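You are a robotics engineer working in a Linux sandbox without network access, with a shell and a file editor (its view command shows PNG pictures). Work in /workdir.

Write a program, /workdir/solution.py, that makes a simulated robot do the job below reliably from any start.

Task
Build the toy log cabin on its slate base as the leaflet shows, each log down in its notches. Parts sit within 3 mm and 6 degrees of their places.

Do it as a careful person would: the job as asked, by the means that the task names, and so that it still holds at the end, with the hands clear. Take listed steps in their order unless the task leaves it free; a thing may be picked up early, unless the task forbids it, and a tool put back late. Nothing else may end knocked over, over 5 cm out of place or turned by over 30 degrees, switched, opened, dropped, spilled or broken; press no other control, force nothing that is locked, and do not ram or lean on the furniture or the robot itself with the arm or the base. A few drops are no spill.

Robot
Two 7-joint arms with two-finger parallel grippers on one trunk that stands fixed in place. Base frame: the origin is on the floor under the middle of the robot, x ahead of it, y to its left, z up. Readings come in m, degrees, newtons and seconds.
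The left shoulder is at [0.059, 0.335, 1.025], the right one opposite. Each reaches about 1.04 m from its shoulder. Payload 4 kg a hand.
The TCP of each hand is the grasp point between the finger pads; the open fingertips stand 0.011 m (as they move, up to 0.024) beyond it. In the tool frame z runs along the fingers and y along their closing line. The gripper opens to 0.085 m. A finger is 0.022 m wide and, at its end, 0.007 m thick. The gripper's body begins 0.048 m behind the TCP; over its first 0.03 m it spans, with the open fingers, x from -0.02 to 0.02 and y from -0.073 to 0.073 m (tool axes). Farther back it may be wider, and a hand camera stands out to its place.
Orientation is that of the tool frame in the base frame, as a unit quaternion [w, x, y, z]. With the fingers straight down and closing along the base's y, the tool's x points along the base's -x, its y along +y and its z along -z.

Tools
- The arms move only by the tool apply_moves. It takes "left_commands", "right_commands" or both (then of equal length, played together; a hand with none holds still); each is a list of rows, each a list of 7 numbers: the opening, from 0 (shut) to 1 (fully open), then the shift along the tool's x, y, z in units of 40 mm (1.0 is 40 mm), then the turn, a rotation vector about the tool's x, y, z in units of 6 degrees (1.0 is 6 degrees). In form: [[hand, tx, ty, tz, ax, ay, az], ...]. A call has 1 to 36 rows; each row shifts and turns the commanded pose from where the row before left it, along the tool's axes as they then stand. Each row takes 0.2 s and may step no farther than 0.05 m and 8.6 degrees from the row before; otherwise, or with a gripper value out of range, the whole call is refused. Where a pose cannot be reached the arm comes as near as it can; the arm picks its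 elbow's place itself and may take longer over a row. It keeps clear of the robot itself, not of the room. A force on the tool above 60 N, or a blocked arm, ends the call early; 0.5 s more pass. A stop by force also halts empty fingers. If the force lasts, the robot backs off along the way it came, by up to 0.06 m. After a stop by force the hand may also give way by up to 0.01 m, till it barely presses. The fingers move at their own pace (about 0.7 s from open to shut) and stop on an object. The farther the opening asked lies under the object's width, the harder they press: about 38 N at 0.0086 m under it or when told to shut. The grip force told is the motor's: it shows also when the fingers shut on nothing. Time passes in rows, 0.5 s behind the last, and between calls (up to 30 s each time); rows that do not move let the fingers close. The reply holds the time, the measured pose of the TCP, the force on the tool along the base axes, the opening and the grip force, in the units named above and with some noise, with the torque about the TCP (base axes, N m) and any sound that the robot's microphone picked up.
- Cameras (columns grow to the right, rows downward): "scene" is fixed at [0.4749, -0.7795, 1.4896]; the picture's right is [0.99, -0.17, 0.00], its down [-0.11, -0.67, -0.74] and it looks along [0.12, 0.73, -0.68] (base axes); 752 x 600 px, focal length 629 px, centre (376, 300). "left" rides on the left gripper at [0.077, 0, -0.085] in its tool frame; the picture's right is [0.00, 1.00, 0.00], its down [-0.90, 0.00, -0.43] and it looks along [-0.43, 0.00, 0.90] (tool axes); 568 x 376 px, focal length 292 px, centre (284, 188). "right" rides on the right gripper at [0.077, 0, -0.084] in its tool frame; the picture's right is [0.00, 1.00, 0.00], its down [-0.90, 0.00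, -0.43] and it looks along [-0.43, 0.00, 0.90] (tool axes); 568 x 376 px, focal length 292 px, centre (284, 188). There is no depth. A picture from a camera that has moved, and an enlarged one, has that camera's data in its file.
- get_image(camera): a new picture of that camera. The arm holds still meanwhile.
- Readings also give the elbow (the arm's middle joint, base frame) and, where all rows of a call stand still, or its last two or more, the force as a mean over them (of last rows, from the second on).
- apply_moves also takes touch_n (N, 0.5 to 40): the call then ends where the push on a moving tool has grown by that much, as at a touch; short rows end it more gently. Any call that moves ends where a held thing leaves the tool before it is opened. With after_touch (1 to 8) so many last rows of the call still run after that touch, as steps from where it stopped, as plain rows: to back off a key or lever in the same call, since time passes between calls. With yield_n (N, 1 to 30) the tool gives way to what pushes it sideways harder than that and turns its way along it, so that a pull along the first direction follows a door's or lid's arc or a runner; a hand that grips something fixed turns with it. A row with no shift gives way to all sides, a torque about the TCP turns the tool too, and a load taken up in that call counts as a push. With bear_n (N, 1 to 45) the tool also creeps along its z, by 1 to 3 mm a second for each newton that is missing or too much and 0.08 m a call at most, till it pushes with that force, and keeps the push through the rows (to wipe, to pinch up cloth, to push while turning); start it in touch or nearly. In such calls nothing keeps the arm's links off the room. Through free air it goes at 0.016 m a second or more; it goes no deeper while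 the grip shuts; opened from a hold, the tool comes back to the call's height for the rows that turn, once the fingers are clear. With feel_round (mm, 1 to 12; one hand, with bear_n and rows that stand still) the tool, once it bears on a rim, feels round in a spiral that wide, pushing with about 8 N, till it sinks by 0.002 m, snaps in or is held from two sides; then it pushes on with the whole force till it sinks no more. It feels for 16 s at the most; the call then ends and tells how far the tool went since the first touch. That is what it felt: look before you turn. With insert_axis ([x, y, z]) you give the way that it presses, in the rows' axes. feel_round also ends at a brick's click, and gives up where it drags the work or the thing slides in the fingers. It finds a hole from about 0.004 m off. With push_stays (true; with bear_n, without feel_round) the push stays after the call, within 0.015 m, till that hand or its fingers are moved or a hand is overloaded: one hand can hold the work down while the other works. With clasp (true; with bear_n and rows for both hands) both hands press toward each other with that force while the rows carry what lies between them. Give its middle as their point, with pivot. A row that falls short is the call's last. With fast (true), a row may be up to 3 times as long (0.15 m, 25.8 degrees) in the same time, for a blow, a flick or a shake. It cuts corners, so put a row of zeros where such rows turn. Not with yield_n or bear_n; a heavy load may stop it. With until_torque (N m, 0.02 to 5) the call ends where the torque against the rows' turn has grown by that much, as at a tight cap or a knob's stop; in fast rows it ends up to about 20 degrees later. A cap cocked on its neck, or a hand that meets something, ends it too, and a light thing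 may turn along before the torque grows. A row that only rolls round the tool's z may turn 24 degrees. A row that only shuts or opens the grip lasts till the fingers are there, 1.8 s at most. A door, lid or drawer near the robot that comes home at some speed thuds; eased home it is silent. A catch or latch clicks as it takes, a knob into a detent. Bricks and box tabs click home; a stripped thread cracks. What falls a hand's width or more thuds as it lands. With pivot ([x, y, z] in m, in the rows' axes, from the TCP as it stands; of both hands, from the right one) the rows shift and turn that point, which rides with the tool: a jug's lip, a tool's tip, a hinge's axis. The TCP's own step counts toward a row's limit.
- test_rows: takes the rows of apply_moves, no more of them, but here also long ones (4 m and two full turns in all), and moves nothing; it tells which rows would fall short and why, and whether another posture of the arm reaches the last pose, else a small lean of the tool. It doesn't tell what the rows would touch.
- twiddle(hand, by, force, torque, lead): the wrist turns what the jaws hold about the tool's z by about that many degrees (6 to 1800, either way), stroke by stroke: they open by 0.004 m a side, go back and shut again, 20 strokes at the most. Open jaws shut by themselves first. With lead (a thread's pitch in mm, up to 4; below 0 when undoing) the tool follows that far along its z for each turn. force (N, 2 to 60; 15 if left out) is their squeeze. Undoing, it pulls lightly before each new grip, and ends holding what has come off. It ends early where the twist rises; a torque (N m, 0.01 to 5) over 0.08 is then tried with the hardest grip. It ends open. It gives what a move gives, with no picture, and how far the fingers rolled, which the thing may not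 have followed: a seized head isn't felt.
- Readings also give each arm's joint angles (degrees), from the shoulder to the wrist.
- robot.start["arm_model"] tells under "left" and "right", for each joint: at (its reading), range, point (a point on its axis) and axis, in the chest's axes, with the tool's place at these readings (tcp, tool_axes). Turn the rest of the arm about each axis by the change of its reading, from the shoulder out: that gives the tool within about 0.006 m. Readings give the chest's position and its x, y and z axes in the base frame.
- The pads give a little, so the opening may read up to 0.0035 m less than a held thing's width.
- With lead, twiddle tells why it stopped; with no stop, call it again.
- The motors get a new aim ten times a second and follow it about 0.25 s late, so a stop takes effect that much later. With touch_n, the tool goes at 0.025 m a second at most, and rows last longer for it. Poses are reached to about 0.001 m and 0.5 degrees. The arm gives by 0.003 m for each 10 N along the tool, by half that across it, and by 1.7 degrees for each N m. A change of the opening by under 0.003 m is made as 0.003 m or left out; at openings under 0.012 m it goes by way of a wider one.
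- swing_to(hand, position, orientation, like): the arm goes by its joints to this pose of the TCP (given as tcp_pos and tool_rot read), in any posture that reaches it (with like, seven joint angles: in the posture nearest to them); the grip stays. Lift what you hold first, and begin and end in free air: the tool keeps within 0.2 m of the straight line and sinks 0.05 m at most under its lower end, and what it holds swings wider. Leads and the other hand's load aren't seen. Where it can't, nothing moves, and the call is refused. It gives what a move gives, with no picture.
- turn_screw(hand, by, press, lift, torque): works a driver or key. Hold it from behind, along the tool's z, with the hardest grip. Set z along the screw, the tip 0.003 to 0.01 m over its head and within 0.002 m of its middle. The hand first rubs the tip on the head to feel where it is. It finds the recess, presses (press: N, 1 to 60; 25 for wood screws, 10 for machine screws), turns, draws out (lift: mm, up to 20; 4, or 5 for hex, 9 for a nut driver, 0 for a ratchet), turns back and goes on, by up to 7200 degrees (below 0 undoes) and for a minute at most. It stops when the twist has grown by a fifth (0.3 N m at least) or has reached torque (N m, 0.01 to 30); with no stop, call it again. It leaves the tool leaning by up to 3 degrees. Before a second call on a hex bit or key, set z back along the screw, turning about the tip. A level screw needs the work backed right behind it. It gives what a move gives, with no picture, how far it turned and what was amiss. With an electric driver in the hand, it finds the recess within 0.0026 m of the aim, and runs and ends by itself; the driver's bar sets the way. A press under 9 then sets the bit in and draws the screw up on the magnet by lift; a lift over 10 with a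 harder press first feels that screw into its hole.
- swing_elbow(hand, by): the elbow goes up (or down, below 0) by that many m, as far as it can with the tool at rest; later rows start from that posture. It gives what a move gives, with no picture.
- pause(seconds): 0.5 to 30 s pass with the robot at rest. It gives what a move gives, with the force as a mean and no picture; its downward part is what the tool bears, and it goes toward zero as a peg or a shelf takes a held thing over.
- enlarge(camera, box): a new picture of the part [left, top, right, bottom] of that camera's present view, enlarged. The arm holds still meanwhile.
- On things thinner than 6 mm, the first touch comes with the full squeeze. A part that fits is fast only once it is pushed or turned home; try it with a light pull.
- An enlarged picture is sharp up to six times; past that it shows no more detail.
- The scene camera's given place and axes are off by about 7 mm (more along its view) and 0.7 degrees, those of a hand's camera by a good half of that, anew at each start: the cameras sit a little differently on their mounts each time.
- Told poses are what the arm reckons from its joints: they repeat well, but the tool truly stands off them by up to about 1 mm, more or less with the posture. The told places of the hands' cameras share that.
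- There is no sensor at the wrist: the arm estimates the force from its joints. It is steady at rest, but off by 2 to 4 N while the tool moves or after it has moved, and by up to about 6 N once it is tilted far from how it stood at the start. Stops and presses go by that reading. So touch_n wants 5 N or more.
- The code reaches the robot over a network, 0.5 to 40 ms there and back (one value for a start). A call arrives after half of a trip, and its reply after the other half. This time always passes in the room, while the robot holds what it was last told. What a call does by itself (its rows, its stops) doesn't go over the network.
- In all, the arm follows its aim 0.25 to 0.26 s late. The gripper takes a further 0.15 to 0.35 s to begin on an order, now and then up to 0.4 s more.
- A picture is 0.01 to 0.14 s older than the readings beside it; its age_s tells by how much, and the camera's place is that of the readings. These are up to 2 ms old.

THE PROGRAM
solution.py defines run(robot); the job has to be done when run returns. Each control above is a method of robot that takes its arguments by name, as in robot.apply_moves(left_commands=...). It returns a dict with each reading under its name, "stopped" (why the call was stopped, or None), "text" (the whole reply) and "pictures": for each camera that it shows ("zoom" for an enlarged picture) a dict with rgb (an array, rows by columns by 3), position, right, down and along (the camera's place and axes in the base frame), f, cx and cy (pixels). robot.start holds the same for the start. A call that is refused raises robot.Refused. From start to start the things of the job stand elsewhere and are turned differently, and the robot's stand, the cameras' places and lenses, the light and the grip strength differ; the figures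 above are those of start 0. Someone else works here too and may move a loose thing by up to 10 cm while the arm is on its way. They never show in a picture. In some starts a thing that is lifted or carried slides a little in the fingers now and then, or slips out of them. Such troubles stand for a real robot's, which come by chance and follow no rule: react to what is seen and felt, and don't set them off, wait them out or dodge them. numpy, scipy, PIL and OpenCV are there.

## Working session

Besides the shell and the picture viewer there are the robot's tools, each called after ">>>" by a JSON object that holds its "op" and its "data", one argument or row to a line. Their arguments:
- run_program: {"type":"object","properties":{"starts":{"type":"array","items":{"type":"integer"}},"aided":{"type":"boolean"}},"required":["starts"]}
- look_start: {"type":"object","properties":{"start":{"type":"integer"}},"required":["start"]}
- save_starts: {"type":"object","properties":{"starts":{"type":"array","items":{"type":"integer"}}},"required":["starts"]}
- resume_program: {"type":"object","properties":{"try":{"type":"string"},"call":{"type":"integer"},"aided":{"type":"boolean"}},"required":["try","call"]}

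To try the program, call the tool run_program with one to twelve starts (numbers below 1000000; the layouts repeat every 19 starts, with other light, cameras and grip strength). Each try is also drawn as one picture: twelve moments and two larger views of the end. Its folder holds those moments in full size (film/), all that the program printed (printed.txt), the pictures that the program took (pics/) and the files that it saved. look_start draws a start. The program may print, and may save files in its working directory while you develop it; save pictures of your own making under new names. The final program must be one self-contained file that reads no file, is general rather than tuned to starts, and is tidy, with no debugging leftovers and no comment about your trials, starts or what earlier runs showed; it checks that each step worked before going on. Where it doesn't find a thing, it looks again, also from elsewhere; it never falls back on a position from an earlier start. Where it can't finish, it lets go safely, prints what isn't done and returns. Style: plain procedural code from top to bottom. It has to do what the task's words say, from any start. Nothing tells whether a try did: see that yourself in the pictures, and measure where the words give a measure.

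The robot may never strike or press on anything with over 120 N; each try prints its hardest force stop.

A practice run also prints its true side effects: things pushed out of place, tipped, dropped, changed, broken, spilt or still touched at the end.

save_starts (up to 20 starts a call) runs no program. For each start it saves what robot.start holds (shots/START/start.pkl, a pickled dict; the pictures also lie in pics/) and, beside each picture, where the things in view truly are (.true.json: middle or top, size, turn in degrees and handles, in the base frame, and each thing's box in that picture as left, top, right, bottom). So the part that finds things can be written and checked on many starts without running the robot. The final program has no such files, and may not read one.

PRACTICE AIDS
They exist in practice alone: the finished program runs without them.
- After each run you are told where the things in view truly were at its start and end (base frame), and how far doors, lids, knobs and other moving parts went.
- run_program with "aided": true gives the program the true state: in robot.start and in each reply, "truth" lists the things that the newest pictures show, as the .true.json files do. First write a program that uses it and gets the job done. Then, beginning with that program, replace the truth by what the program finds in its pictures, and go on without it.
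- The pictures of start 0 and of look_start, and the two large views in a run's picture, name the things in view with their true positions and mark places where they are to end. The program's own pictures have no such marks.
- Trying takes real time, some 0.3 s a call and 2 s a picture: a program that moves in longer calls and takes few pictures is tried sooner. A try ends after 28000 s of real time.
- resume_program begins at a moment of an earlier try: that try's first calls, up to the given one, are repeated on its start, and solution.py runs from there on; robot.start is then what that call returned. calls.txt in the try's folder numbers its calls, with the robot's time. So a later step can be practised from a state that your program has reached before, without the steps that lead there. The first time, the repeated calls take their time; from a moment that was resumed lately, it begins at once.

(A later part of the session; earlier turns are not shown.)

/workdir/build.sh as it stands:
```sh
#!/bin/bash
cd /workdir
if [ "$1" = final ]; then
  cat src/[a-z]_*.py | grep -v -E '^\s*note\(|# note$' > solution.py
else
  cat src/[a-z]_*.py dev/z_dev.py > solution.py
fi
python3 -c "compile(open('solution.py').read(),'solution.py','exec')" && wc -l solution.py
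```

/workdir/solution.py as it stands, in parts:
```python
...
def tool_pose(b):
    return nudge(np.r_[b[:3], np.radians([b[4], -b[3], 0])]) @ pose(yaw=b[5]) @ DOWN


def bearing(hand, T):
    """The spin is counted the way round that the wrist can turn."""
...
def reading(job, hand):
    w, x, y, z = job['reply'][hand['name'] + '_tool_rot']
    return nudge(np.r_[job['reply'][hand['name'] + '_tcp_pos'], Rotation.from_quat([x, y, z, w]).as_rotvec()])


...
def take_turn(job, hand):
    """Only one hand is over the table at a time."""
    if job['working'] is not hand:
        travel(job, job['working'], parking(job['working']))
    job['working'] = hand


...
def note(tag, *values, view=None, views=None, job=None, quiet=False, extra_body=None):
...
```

>>> {"op": "run_program", "data": {
  "starts": [62,71,1029,1049],
  "aided": true
}}

```text
start 62: the program ran to its end; ended at 110 s after 31 calls; force stops 0; side effects: none; picture: runs/040_start62/film.png
truly, at the start (base frame, m): slate base middle [0.71, 0.056, 0.754], turned -93.0 degrees; long log middle [0.861, 0.434, 0.752], turned 18.0 degrees; stub log middle [0.542, 0.169, 0.752], turned -100.0 degrees; stub log middle [0.57, 0.084, 0.752], turned -84.0 degrees; short log middle [0.559, 0.343, 0.752], turned -97.0 degrees; short log middle [0.618, 0.296, 0.752], turned -89.0 degrees; long log middle [0.77, 0.337, 0.752], turned 3.0 degrees; stub log middle [0.555, -0.019, 0.752], turned -98.0 degrees; stub log middle [0.557, -0.118, 0.752], turned -92.0 degrees; short log middle [0.537, -0.245, 0.752], turned -97.0 degrees; short log middle [0.603, -0.256, 0.752], turned -98.0 degrees; long log middle [0.768, 0.275, 0.752], turned -4.0 degrees; long log middle [0.765, 0.224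, 0.752], turned -1.0 degrees; gable middle [0.835, -0.138, 0.768], turned 5.0 degrees; gable middle [0.731, -0.204, 0.768], turned 0.0 degrees; chimney middle [0.547, -0.406, 0.811], turned -8.0 degrees
truly, at the end (base frame, m): slate base middle [0.71, 0.056, 0.754], turned -93.0 degrees; long log middle [0.861, 0.434, 0.752], turned 18.0 degrees; stub log middle [0.542, 0.169, 0.752], turned -100.0 degrees; stub log middle [0.57, 0.084, 0.752], turned -84.0 degrees; short log middle [0.559, 0.343, 0.752], turned -97.0 degrees; short log middle [0.618, 0.296, 0.752], turned -89.0 degrees; long log middle [0.77, 0.337, 0.752], turned 3.0 degrees; stub log middle [0.555, -0.019, 0.752], turned -98.0 degrees; stub log middle [0.557, -0.118, 0.752], turned -92.0 degrees; short log middle [0.537, -0.245, 0.752], turned -97.0 degrees; short log middle [0.603, -0.256, 0.752], turned -98.0 degrees; long log middle [0.768, 0.275, 0.752], turned -4.0 degrees; long log middle [0.765, 0.224, 0.752], turned -1.0 degrees; gable middle [0.835, -0.138, 0.768], turned 5.0 degrees; gable middle [0.731, -0.204, 0.768], turned 0.0 degrees; chimney middle [0.547, -0.406, 0.811], turned -8.0 degrees
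Not built in: lower back long log, lower left stub log, lower right stub log, lower left short log, lower right short log, upper back long log, upper left stub log, upper right stub log, upper left short log, upper right short log, top back long log, top front long log, left gable, right gable, stone chimney, back roof, front roof

start 71: the program ran to its end; ended at 88 s after 31 calls; force stops 0; side effects: none; picture: runs/040_start71/film.png
truly, at the start (base frame, m): slate base middle [0.703, 0.057, 0.754], turned -89.0 degrees; long log middle [0.808, 0.428, 0.752], turned -17.0 degrees; stub log middle [0.538, 0.2, 0.752], turned -91.0 degrees; stub log middle [0.532, 0.103, 0.752], turned -98.0 degrees; short log middle [0.534, 0.365, 0.752], turned -85.0 degrees; short log middle [0.589, 0.32, 0.752], turned -88.0 degrees; long log middle [0.779, 0.35, 0.752], turned -4.0 degrees; stub log middle [0.557, 0.001, 0.752], turned -102.0 degrees; stub log middle [0.573, -0.085, 0.752], turned -98.0 degrees; short log middle [0.537, -0.259, 0.752], turned -81.0 degrees; short log middle [0.617, -0.287, 0.752], turned -72.0 degrees; long log middle [0.749, 0.286, 0.752], turned -9.0 degrees; long log middle [0.765, 0.224, 0.752], turned -1.0 degrees; gable middle [0.702, -0.131, 0.768], turned 17.0 degrees; gable middle [0.761, -0.204, 0.768], turned -5.0 degrees; chimney middle [0.532, -0.419, 0.811], turned 4.0 degrees
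truly, at the end (base frame, m): slate base middle [0.703, 0.057, 0.754], turned -89.0 degrees; long log middle [0.808, 0.428, 0.752], turned -17.0 degrees; stub log middle [0.532, 0.103, 0.752], turned -98.0 degrees; short log middle [0.534, 0.365, 0.752], turned -85.0 degrees; long log middle [0.779, 0.35, 0.752], turned -4.0 degrees; stub log middle [0.557, 0.001, 0.752], turned -102.0 degrees; stub log middle [0.573, -0.085, 0.752], turned -98.0 degrees; short log middle [0.537, -0.259, 0.752], turned -81.0 degrees; short log middle [0.617, -0.287, 0.752], turned -72.0 degrees; long log middle [0.749, 0.286, 0.752], turned -9.0 degrees; long log middle [0.765, 0.224, 0.752], turned -1.0 degrees; gable middle [0.702, -0.131, 0.768], turned 17.0 degrees; gable middle [0.761, -0.204, 0.768], turned -5.0 degrees; chimney middle [0.532, -0.419, 0.811], turned 4.0 degrees; roof panel middle [0.715, -0.375, 0.748], turned -88.0 degrees; roof panel middle [0.857, -0.334, 0.748], turned -92.0 degrees
Not built in: lower back long log, lower left stub log, lower right stub log, lower left short log, lower right short log, upper back long log, upper left stub log, upper right stub log, upper left short log, upper right short log, top back long log, top front long log, left gable, right gable, stone chimney, back roof, front roof

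start 1029: the program ran to its end; ended at 90 s after 31 calls; force stops 0; side effects: none; picture: runs/040_start1029/film.png
truly, at the start (base frame, m): slate base middle [0.704, 0.043, 0.754], turned -84.0 degrees; long log middle [0.746, 0.441, 0.752], turned 11.0 degrees; stub log middle [0.592, 0.239, 0.752], turned -109.0 degrees; stub log middle [0.548, 0.066, 0.752], turned -84.0 degrees; short log middle [0.522, 0.322, 0.752], turned -92.0 degrees; short log middle [0.595, 0.375, 0.752], turned -89.0 degrees; long log middle [0.827, 0.351, 0.752], turned -4.0 degrees; stub log middle [0.534, -0.018, 0.752], turned -96.0 degrees; stub log middle [0.552, -0.104, 0.752], turned -86.0 degrees; short log middle [0.555, -0.308, 0.752], turned -79.0 degrees; short log middle [0.626, -0.259, 0.752], turned -86.0 degrees; long log middle [0.783, 0.282, 0.752], turned -3.0 degrees; long log middle [0.743, 0.217, 0.752], turned 0.0 degrees; gable middle [0.8, -0.145, 0.768], turned -2.0 degrees; gable middle [0.814, -0.212, 0.768], turned -13.0 degrees; chimney middle [0.606, -0.454, 0.811], turned 31.0 degrees
truly, at the end (base frame, m): slate base middle [0.704, 0.043, 0.754], turned -84.0 degrees; long log middle [0.746, 0.441, 0.752], turned 11.0 degrees; stub log middle [0.592, 0.239, 0.752], turned -109.0 degrees; stub log middle [0.548, 0.066, 0.752], turned -84.0 degrees; short log middle [0.522, 0.322, 0.752], turned -92.0 degrees; short log middle [0.595, 0.375, 0.752], turned -89.0 degrees; long log middle [0.827, 0.351, 0.752], turned -4.0 degrees; stub log middle [0.534, -0.018, 0.752], turned -96.0 degrees; stub log middle [0.552, -0.104, 0.752], turned -86.0 degrees; short log middle [0.555, -0.308, 0.752], turned -79.0 degrees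; short log middle [0.626, -0.259, 0.752], turned -86.0 degrees; long log middle [0.783, 0.282, 0.752], turned -3.0 degrees; long log middle [0.743, 0.217, 0.752], turned 0.0 degrees; gable middle [0.8, -0.145, 0.768], turned -2.0 degrees; gable middle [0.814, -0.212, 0.768], turned -13.0 degrees; chimney middle [0.606, -0.454, 0.811], turned 31.0 degrees
Not built in: lower back long log, lower left stub log, lower right stub log, lower left short log, lower right short log, upper back long log, upper left stub log, upper right stub log, upper left short log, upper right short log, top back long log, top front long log, left gable, right gable, stone chimney, back roof, front roof

start 1049: the program ran to its end; ended at 95 s after 31 calls; force stops 0; side effects: none; picture: runs/040_start1049/film.png
truly, at the start (base frame, m): slate base middle [0.703, 0.054, 0.754], turned -95.0 degrees; long log middle [0.849, 0.444, 0.752], turned 12.0 degrees; stub log middle [0.543, 0.164, 0.752], turned -79.0 degrees; stub log middle [0.537, 0.075, 0.752], turned -66.0 degrees; short log middle [0.528, 0.342, 0.752], turned -91.0 degrees; short log middle [0.589, 0.316, 0.752], turned -97.0 degrees; long log middle [0.743, 0.339, 0.752], turned 1.0 degrees; stub log middle [0.528, -0.038, 0.752], turned -81.0 degrees; stub log middle [0.557, -0.123, 0.752], turned -106.0 degrees; short log middle [0.564, -0.288, 0.752], turned -92.0 degrees; short log middle [0.615, -0.265, 0.752], turned -91.0 degrees; long log middle [0.774, 0.281, 0.752], turned 1.0 degrees; long log middle [0.769, 0.228, 0.752], turned 2.0 degrees; gable middle [0.728, -0.155, 0.768], turned 1.0 degrees; gable middle [0.753, -0.226, 0.768], turned -2.0 degrees; chimney middle [0.595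, -0.423, 0.811], turned -3.0 degrees
truly, at the end (base frame, m): slate base middle [0.703, 0.054, 0.754], turned -95.0 degrees; long log middle [0.849, 0.444, 0.752], turned 12.0 degrees; stub log middle [0.543, 0.164, 0.752], turned -79.0 degrees; stub log middle [0.537, 0.075, 0.752], turned -66.0 degrees; short log middle [0.528, 0.342, 0.752], turned -91.0 degrees; short log middle [0.589, 0.316, 0.752], turned -97.0 degrees; stub log middle [0.528, -0.038, 0.752], turned -81.0 degrees; stub log middle [0.557, -0.123, 0.752], turned -106.0 degrees; short log middle [0.564, -0.288, 0.752], turned -92.0 degrees; short log middle [0.615, -0.265, 0.752], turned -91.0 degrees; long log middle [0.774, 0.281, 0.752], turned 1.0 degrees; long log middle [0.769, 0.228, 0.752], turned 2.0 degrees; gable middle [0.728, -0.155, 0.768], turned 1.0 degrees; gable middle [0.753, -0.226, 0.768], turned -2.0 degrees; chimney middle [0.595, -0.423, 0.811], turned -3.0 degrees; roof panel middle [0.7, -0.359, 0.748], turned -98.0 degrees
Not built in: lower back long log, lower left stub log, lower right stub log, lower left short log, lower right short log, upper back long log, upper left stub log, upper right stub log, upper left short log, upper right short log, top back long log, top front long log, left gable, right gable, stone chimney, back roof, front roof
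```

```bash
cd /workdir; for r in runs/040_*; do echo $r; grep -E " J |REFUSED|UNTWIST" $r/notes.txt | sed 's/  */ /g' | cut -c1-110; done | head -50; grep -c . runs/040_start62/calls.txt; head -4 runs/040_start62/calls.txt | cut -c1-200
```

```text
runs/040_start1029
 0 J right [ 0.55 -0.46 1.04 8. -0. -0. ] [-16.2, 22.3, 0.6, 80.1, -2.9, 70.2, 17.2] 
 0 J left [ 0.54 0.12 0.99 25. -0. 0. ] [29.4, 19.0, -1.6, 99.8, 20.2, 41.3, -43.9] 
 0 J left [ 0.73 0.12 0.99 25. -0. 0. ] [19.4, 41.4, -3.5, 61.4, 14.0, 54.7, -27.4] 
 0 J left [ 0.73 0.38 0.99 25. -0. 0. ] [-10.6, 36.3, -10.0, 71.2, 6.0, 47.9, 1.0] 
 0 J left [ 0.54 0.38 0.99 25. -0. 0. ] [-19.1, 12.9, -13.3, 108.7, 0.6, 33.9, 6.4] 
 0 J left [ 0.55 0.46 1.04 8. -0. 0. ] [-22.8, 22.5, -10.0, 80.2, 2.4, 69.6, 13.5] 
 0 J right [ 0.55 -0.12 0.99 25. -0. -0. ] [28.8, 18.9, -2.0, 99.7, 19.9, 41.1, -43.4] 
 0 J right [ 0.74 -0.12 0.99 25. -0. -0. ] [19.0, 41.4, -3.7, 61.3, 13.7, 54.5, -27.2] 
 0 J right [ 0.74 -0.38 0.99 25. -0. -0. ] [-11.1, 36.6, -10.4, 71.4, 5.7, 47.6, 1.1] 
 0 J right [ 0.55 -0.38 0.99 25. -0. -0. ] [-20.0, 13.2, -14.0, 108.9, -0.1, 33.4, 7.0] 
 0 J right [ 0.65 -0.02 0.89 25. 15. -60. ] [28.6, 39.3, 2.7, 86.9, -8.7, 24.8, -80.2] 
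 0 J right [ 0.64 0.04 0.91 20. 20. 90. ] [9.5, 47.5, -37.6, 77.6, 34.4, 36.7, 36.0] 
 0 J right [ 0.55 -0.46 1.04 8. -0. -0. ] [-32.9, 24.0, -24.7, 80.4, 8.3, 69.7, 8.2] 
 0 J left [ 0.65 0.13 0.89 25. -15. 60. ] [12.0, 35.0, -4.0, 96.1, -14.8, 21.5, -62.1] 
 0 J left [ 0.64 0.08 0.91 20. -20. -90. ] [-8.3, 44.4, -44.9, 88.5, 34.6, 33.4, 44.8] 
 0 J left [ 0.72 0.22 0.82 20. 0.05 0.14] [7.6, 48.7, -7.2, 79.3, 17.3, 33.8, -24.2] 
 0 J left [ 0.55 0.46 1.04 8. -0. 0. ] [-27.2, 23.1, -16.7, 80.1, 5.2, 69.7, 10.6] 
runs/040_start1049
 0 J right [ 0.55 -0.46 1.04 8. -0. -0. ] [-17.4, 22.1, -1.7, 80.6, -1.5, 69.6, 16.3] 
 0 J left [ 0.55 0.12 0.99 25. -0. 0. ] [29.4, 19.0, -1.5, 99.5, 20.1, 41.6, -43.7] 
 0 J left [ 0.74 0.12 0.99 25. -0. 0. ] [19.5, 41.3, -3.3, 61.3, 14.0, 54.8, -27.5] 
 0 J left [ 0.74 0.38 0.99 25. -0. 0. ] [-10.7, 36.4, -9.9, 71.2, 5.8, 48.1, 1.0] 
 0 J left [ 0.55 0.38 0.99 25. -0. 0. ] [-19.1, 13.0, -13.2, 108.7, 0.3, 33.9, 6.6] 
 0 J left [ 0.55 0.46 1.04 8. -0. 0. ] [-24.3, 22.7, -12.2, 80.2, 3.3, 69.6, 12.4] 
 0 J right [ 0.55 -0.12 0.99 25. -0. -0. ] [27.9, 19.1, -3.6, 99.6, 21.3, 41.5, -44.8] 
 0 J right [ 0.74 -0.12 0.99 25. -0. -0. ] [18.7, 41.6, -5.1, 61.1, 15.4, 54.9, -28.3] 
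 0 J right [ 0.74 -0.38 0.99 25. -0. -0. ] [-11.8, 36.7, -11.8, 71.2, 7.1, 47.8, 0.3] 
 0 J right [ 0.55 -0.38 0.99 25. -0. -0. ] [-21.0, 13.3, -15.5, 108.6, 1.1, 33.6, 5.9] 
 0 J right [ 0.66 -0. 0.89 25. 15. -60. ] [29.2, 40.2, 2.3, 84.8, -7.0, 26.1, -82.4] 
 0 J right [ 0.65 0.05 0.91 20. 20. 90. ] [9.9, 48.9, -39.3, 75.4, 36.4, 38.4, 34.7] 
 0 J right [ 0.55 -0.46 1.04 8. -0. -0. ] [-33.6, 24.6, -26.6, 79.7, 9.9, 70.5, 6.9] 
 0 J left [ 0.66 0.14 0.9 25. -15. 60. ] [10.2, 35.1, -4.4, 95.4, -15.5, 22.5, -60.1] 
 0 J left [ 0.65 0.09 0.91 20. -20. -90. ] [-9.6, 44.5, -45.0, 88.1, 33.4, 33.7, 46.6] 
 0 J left [0.75 0.22 0.83 9.79 8.22 1.02] [9.9, 61.0, -10.2, 48.8, 21.4, 64.7, -23.7] 
 0 J left [ 0.55 0.46 1.04 8. -0. 0. ] [-28.7, 23.2, -19.0, 80.3, 6.4, 69.6, 10.1] 
runs/040_start62
 0 J right [ 0.55 -0.46 1.04 8. -0. -0. ] [-16.2, 22.1, 0.2, 80.6, -2.5, 69.6, 16.9] 
 0 J left [ 0.55 0.12 0.99 25. -0. 0. ] [30.8, 18.7, 0.4, 100.2, 19.2, 40.4, -42.8] 
 0 J left [ 0.74 0.12 0.99 25. -0. 0. ] [20.0, 40.9, -1.9, 62.1, 12.5, 53.6, -26.4] 
 0 J left [ 0.74 0.38 0.99 25. -0. 0. ] [-10.7, 36.3, -9.9, 71.4, 5.8, 47.5, 0.8] 
 0 J left [ 0.55 0.38 0.99 25. -0. 0. ] [-19.2, 12.8, -13.3, 109.1, 0.3, 33.2, 6.3] 
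 0 J left [ 0.55 0.46 1.04 8. -0. 0. ] [-24.8, 22.6, -12.4, 80.6, 2.7, 69.2, 12.7] 
 0 J right [ 0.54 -0.12 0.99 25. -0. -0. ] [28.7, 19.2, -2.2, 99.4, 19.9, 41.6, -43.5] 
 0 J right [ 0.73 -0.12 0.99 25. -0. -0. ] [19.0, 41.5, -3.9, 61.3, 14.0, 54.8, -27.5] 
 0 J right [ 0.73 -0.38 0.99 25. -0. -0. ] [-11.0, 36.5, -10.3, 71.2, 6.0, 48.1, 0.7] 
 0 J right [ 0.54 -0.38 0.99 25. -0. -0. ] [-19.4, 13.0, -13.6, 108.7, 0.5, 34.1, 6.1] 
 0 J right [ 0.66 -0. 0.89 25. 15. -60. ] [29.3, 41.0, 3.1, 83.2, -8.3, 27.1, -81.3] 
 0 J right [ 0.66 0.05 0.91 20. 20. 90. ] [10.1, 49.2, -38.3, 74.3, 35.1, 38.4, 36.3] 
 0 J right [ 0.55 -0.46 1.04 8. -0. -0. ] [-31.3, 23.8, -22.9, 80.1, 8.0, 70.1, 8.3] 
31
1 7.6 s swing_to
2 14.6 s swing_to
3 16.4 s apply_moves
4 19.7 s apply_moves
```

```bash
cd /workdir; cat > dev/x_mirror.py <<'E'
_travel = travel
def travel(job, hand, goal):
    r = _travel(job, hand, goal)
    note('J', hand['name'], r, bearing(hand, goal).round(2), job['reply'][hand['name'] + '_joint angles'])
    return r
def mirror(job, hand):
    g = tool_pose([0.58, hand['side'] * 0.3, 1.02, 15, 0, 0]); _travel(job, hand, g)
    job['reply'] = job['robot'].swing_to(hand=hand['name'], position=g[:3, 3].tolist(), like=[150, -27, 130, 100, 20, 50, -30], orientation=np.roll(Rotation.from_matrix(g[:3, :3]).as_quat(), 1).tolist())
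    hand['aim'] = reading(job, hand); note('MIRRORED', job['reply'][hand['name'] + '_joint angles'])
_pick = pick
COUNT = [0]
def pick(job, plan):
    COUNT[0] += 1
    if COUNT[0] == 1: take_turn(job, plan['hand']); mirror(job, plan['hand'])
    r = _pick(job, plan)
    if COUNT[0] == 2: mirror(job, plan['hand'])
    if COUNT[0] == 4: raise TimeoutError
    return r
def last_look(robot): pass
E
./build.sh; cat dev/x_mirror.py >> solution.py
```

```text
1708 solution.py
```

>>> {"op": "run_program", "data": {
  "starts": [62],
  "aided": true
}}

```text
start 62: the program ran to its end; ended at 166 s after 63 calls; force stops 0; side effects: none; picture: runs/041_start62/film.png
truly, at the start (base frame, m): slate base middle [0.71, 0.056, 0.754], turned -93.0 degrees; long log middle [0.861, 0.434, 0.752], turned 18.0 degrees; stub log middle [0.542, 0.169, 0.752], turned -100.0 degrees; stub log middle [0.57, 0.084, 0.752], turned -84.0 degrees; short log middle [0.559, 0.343, 0.752], turned -97.0 degrees; short log middle [0.618, 0.296, 0.752], turned -89.0 degrees; long log middle [0.77, 0.337, 0.752], turned 3.0 degrees; stub log middle [0.555, -0.019, 0.752], turned -98.0 degrees; stub log middle [0.557, -0.118, 0.752], turned -92.0 degrees; short log middle [0.537, -0.245, 0.752], turned -97.0 degrees; short log middle [0.603, -0.256, 0.752], turned -98.0 degrees; long log middle [0.768, 0.275, 0.752], turned -4.0 degrees; long log middle [0.765, 0.224, 0.752], turned -1.0 degrees; gable middle [0.835, -0.138, 0.768], turned 5.0 degrees; gable middle [0.731, -0.204, 0.768], turned 0.0 degrees; chimney middle [0.547, -0.406, 0.811], turned -8.0 degrees
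truly, at the end (base frame, m): slate base middle [0.71, 0.056, 0.754], turned -93.0 degrees; long log middle [0.861, 0.434, 0.752], turned 18.0 degrees; stub log middle [0.542, 0.169, 0.752], turned -100.0 degrees; stub log middle [0.628, 0.45, 0.752], turned -90.0 degrees; short log middle [0.559, 0.343, 0.752], turned -97.0 degrees; short log middle [0.618, 0.296, 0.752], turned -89.0 degrees; long log middle [0.77, 0.337, 0.752], turned 3.0 degrees; stub log middle [0.555, -0.019, 0.752], turned -98.0 degrees; stub log middle [0.557, -0.118, 0.752], turned -92.0 degrees; short log middle [0.537, -0.245, 0.752], turned -97.0 degrees; short log middle [0.603, -0.256, 0.752], turned -98.0 degrees; long log middle [0.768, 0.275, 0.752], turned -4.0 degrees; long log middle [0.755, 0.068, 0.768], turned -92.0 degrees; gable middle [0.835, -0.138, 0.768], turned 5.0 degrees; gable middle [0.731, -0.204, 0.768], turned 0.0 degrees; chimney middle [0.547, -0.406, 0.811], turned -8.0 degrees
The robot refused a move: it found no way there; nothing moved
Not built in: lower left stub log, lower right stub log, lower left short log, lower right short log, upper back long log, upper left stub log, upper right stub log, upper left short log, upper right short log, top back long log, top front long log, left gable, right gable, stone chimney, back roof, front roof
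```

```bash
cd /workdir; grep -E " J |REFUSED|UNTWIST|MIRR|seat |stopped|short" runs/041_start62/notes.txt | grep -v "~" | sed 's/  */ /g' | cut -c1-130 | tail -n +16
```

```text
 98 MIRRORED [145.5, -26.9, 126.4, 90.4, 28.7, 60.2, -25.0] 
 102 UNTWIST [175.0, -66.8, 129.5, 52.8, 59.5, 73.1, -35.6] [ 0.75 0.21 0.83 10.17 7.74 -1.7 ] 
 117 J left True [ 0.75 0.21 0.83 10.17 7.74 -1.7 ] [16.0, 59.4, 6.2, 51.1, 4.9, 61.7, -13.8] 
 127 J left True [ 0.75 0.07 0.82 7.27 -10.25 -93. ] [11.2, 66.9, -20.9, 39.3, 12.8, 65.4, 70.5] 
 138 seat lower back long log [0.6 -0.3 0.1 0.0 -0.0 0.2] worst 0.24 
 144 J left True [0.56 0.08 0.82 9.94 1.12 6.45] [36.6, 42.3, 11.2, 91.0, -2.7, 39.1, -33.3] 
 156 J left True [ 0.63 0.45 0.79 10.01 0.07 0.03] [-10.3, 46.2, 5.0, 88.8, -10.1, 35.9, 20.8] 
 166 J left True [ 0.55 0.46 1.04 8. -0. 0. ] [-11.7, 22.0, 7.1, 80.6, -5.7, 70.0, 19.5] 
```

```bash
cd /workdir; ./build.sh; cp -r src src_v27; cat dev/brief.sh; cat dev/t25.py
```

```text
1708 solution.py
#!/bin/bash
# brief.sh run: only the unusual notes
python3 - "$@" <<'P'
import sys,re
for run in sys.argv[1:]:
    print('==',run)
    plan='';shown=False;last=None
    for l in open('runs/%s/notes.txt'%run):
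        l=l.rstrip(); w=l.split()
        if len(w)<2 or w[1].startswith('~'): continue
        tag=w[1]; odd=False
        if tag=='PLAN':
            name=re.match(r'\s*\d+ PLAN ([a-z ]+)',l).group(1).replace(' left ',' L ',0)
            plan=' '.join(w[:7]); shown=False
            if '[' not in l: odd=True
        if tag in('stopped','LOST','SOUND','blocked','END','AMISS','MOVED','STRAY','UNTWIST','FINAL','AGAIN','NO','ASIDE'): odd=True
        if tag=='survey' : odd=int(w[0])>90
        if tag=='pre': odd=float(w[2])<0.75
        if tag=='load':
            g=[float(x) for x in re.search(r'grip \[(.*?)\]',l).group(1).split()]
            odd=int(w[2])>1 or float(w[3])<0.7 or float(w[4])<0.7 or max(map(abs,g[:3]))>6 or max(map(abs,g[3:]))>5
        if tag=='seat':
            g=[float(x) for x in re.search(r'\[(.*?)\]',l).group(1).split()]
            odd=sum(x*x for x in g[:3])**.5>2
        if tag=='confirm': odd=float(w[2])<0.7
        if odd:
            if not shown and tag!='PLAN' and tag not in('survey','END'): print(plan); shown=True
            print('   ',l[:150])
P
import sys,re,os,numpy as np
np.set_printoptions(suppress=True,linewidth=200,precision=1)
def vec(l,k=0): return np.array([float(x) for x in re.findall(r'\[(.*?)\]',l)[k].replace(',',' ').split()])
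rows=[];fin=[];chk=[]
for run in sys.argv[1:]:
    cur=None; slides=0
    for l in open('runs/%s/notes.txt'%run):
        w=l.split()
        if len(w)<2: continue
        if w[1]=='PLAN': slides=0
        if w[1] in('slide','press'): slides+=1
        if w[1]=='held': cur={'held':vec(l),'seated':vec(l),'c':[],'t':w[0],'slides':slides}
        if cur and w[1]=='seated': cur['seated']=vec(l)
        if cur and w[1]=='centre': cur['c'].append(vec(l))
        if cur and w[1]=='seat':
            cur['seat']=vec(l); cur['name']=re.search(r'seat (.*?) \[',l).group(1); cur['run']=run; rows.append(cur); cur=None
        if w[1]=='~final' and l.count('[')==2 and '[]' not in l: fin.append((run,re.search(r'final (.*?) seen',l).group(1),vec(l)[:3],vec(l,1)))
        if w[1]=='~check': chk.append((run,w[0],re.search(r'check (.*?) \[',l).group(1),vec(l),l.split(']')[1].strip()))
rms=lambda a:np.sqrt((np.array(a)**2).mean(0)).round(2).tolist()
for kind in ('long','short','stub','gable','chimney','back roof','front roof'):
    R=[r for r in rows if kind in r['name']]
    if not R: continue
    f=np.array([r['seat'][:3] for r in R]); T=[t for t in fin if kind in t[1]]
    print(kind,len(R),'slid',sum(r['slides']>0 for r in R),'seated',rms([r['seated'][:2] for r in R]),'steps',np.bincount([len(r['c']) for r in R]),'final mean',f.mean(0),'rms',rms(f),'max %.1f'%np.linalg.norm(f,axis=1).max(), *(['| true',np.mean([t[3] for t in T],0),rms([t[3] for t in T]),'max %.1f'%max(np.linalg.norm(t[3]) for t in T)] if T else []))
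V=float(os.environ.get('V',1.5))
for r in rows:
    if np.linalg.norm(r['seat'][:3])>V: print(r['run'][4:],r['t'],r['name'],'held',r['held'][:3],'seated',r['seated'][:3],'centre',*[c[:2] for c in r['c']],'final',r['seat'][:3])
for c in chk:
    if np.linalg.norm(c[3][:3])>V+0.5: print('check',*c)
```

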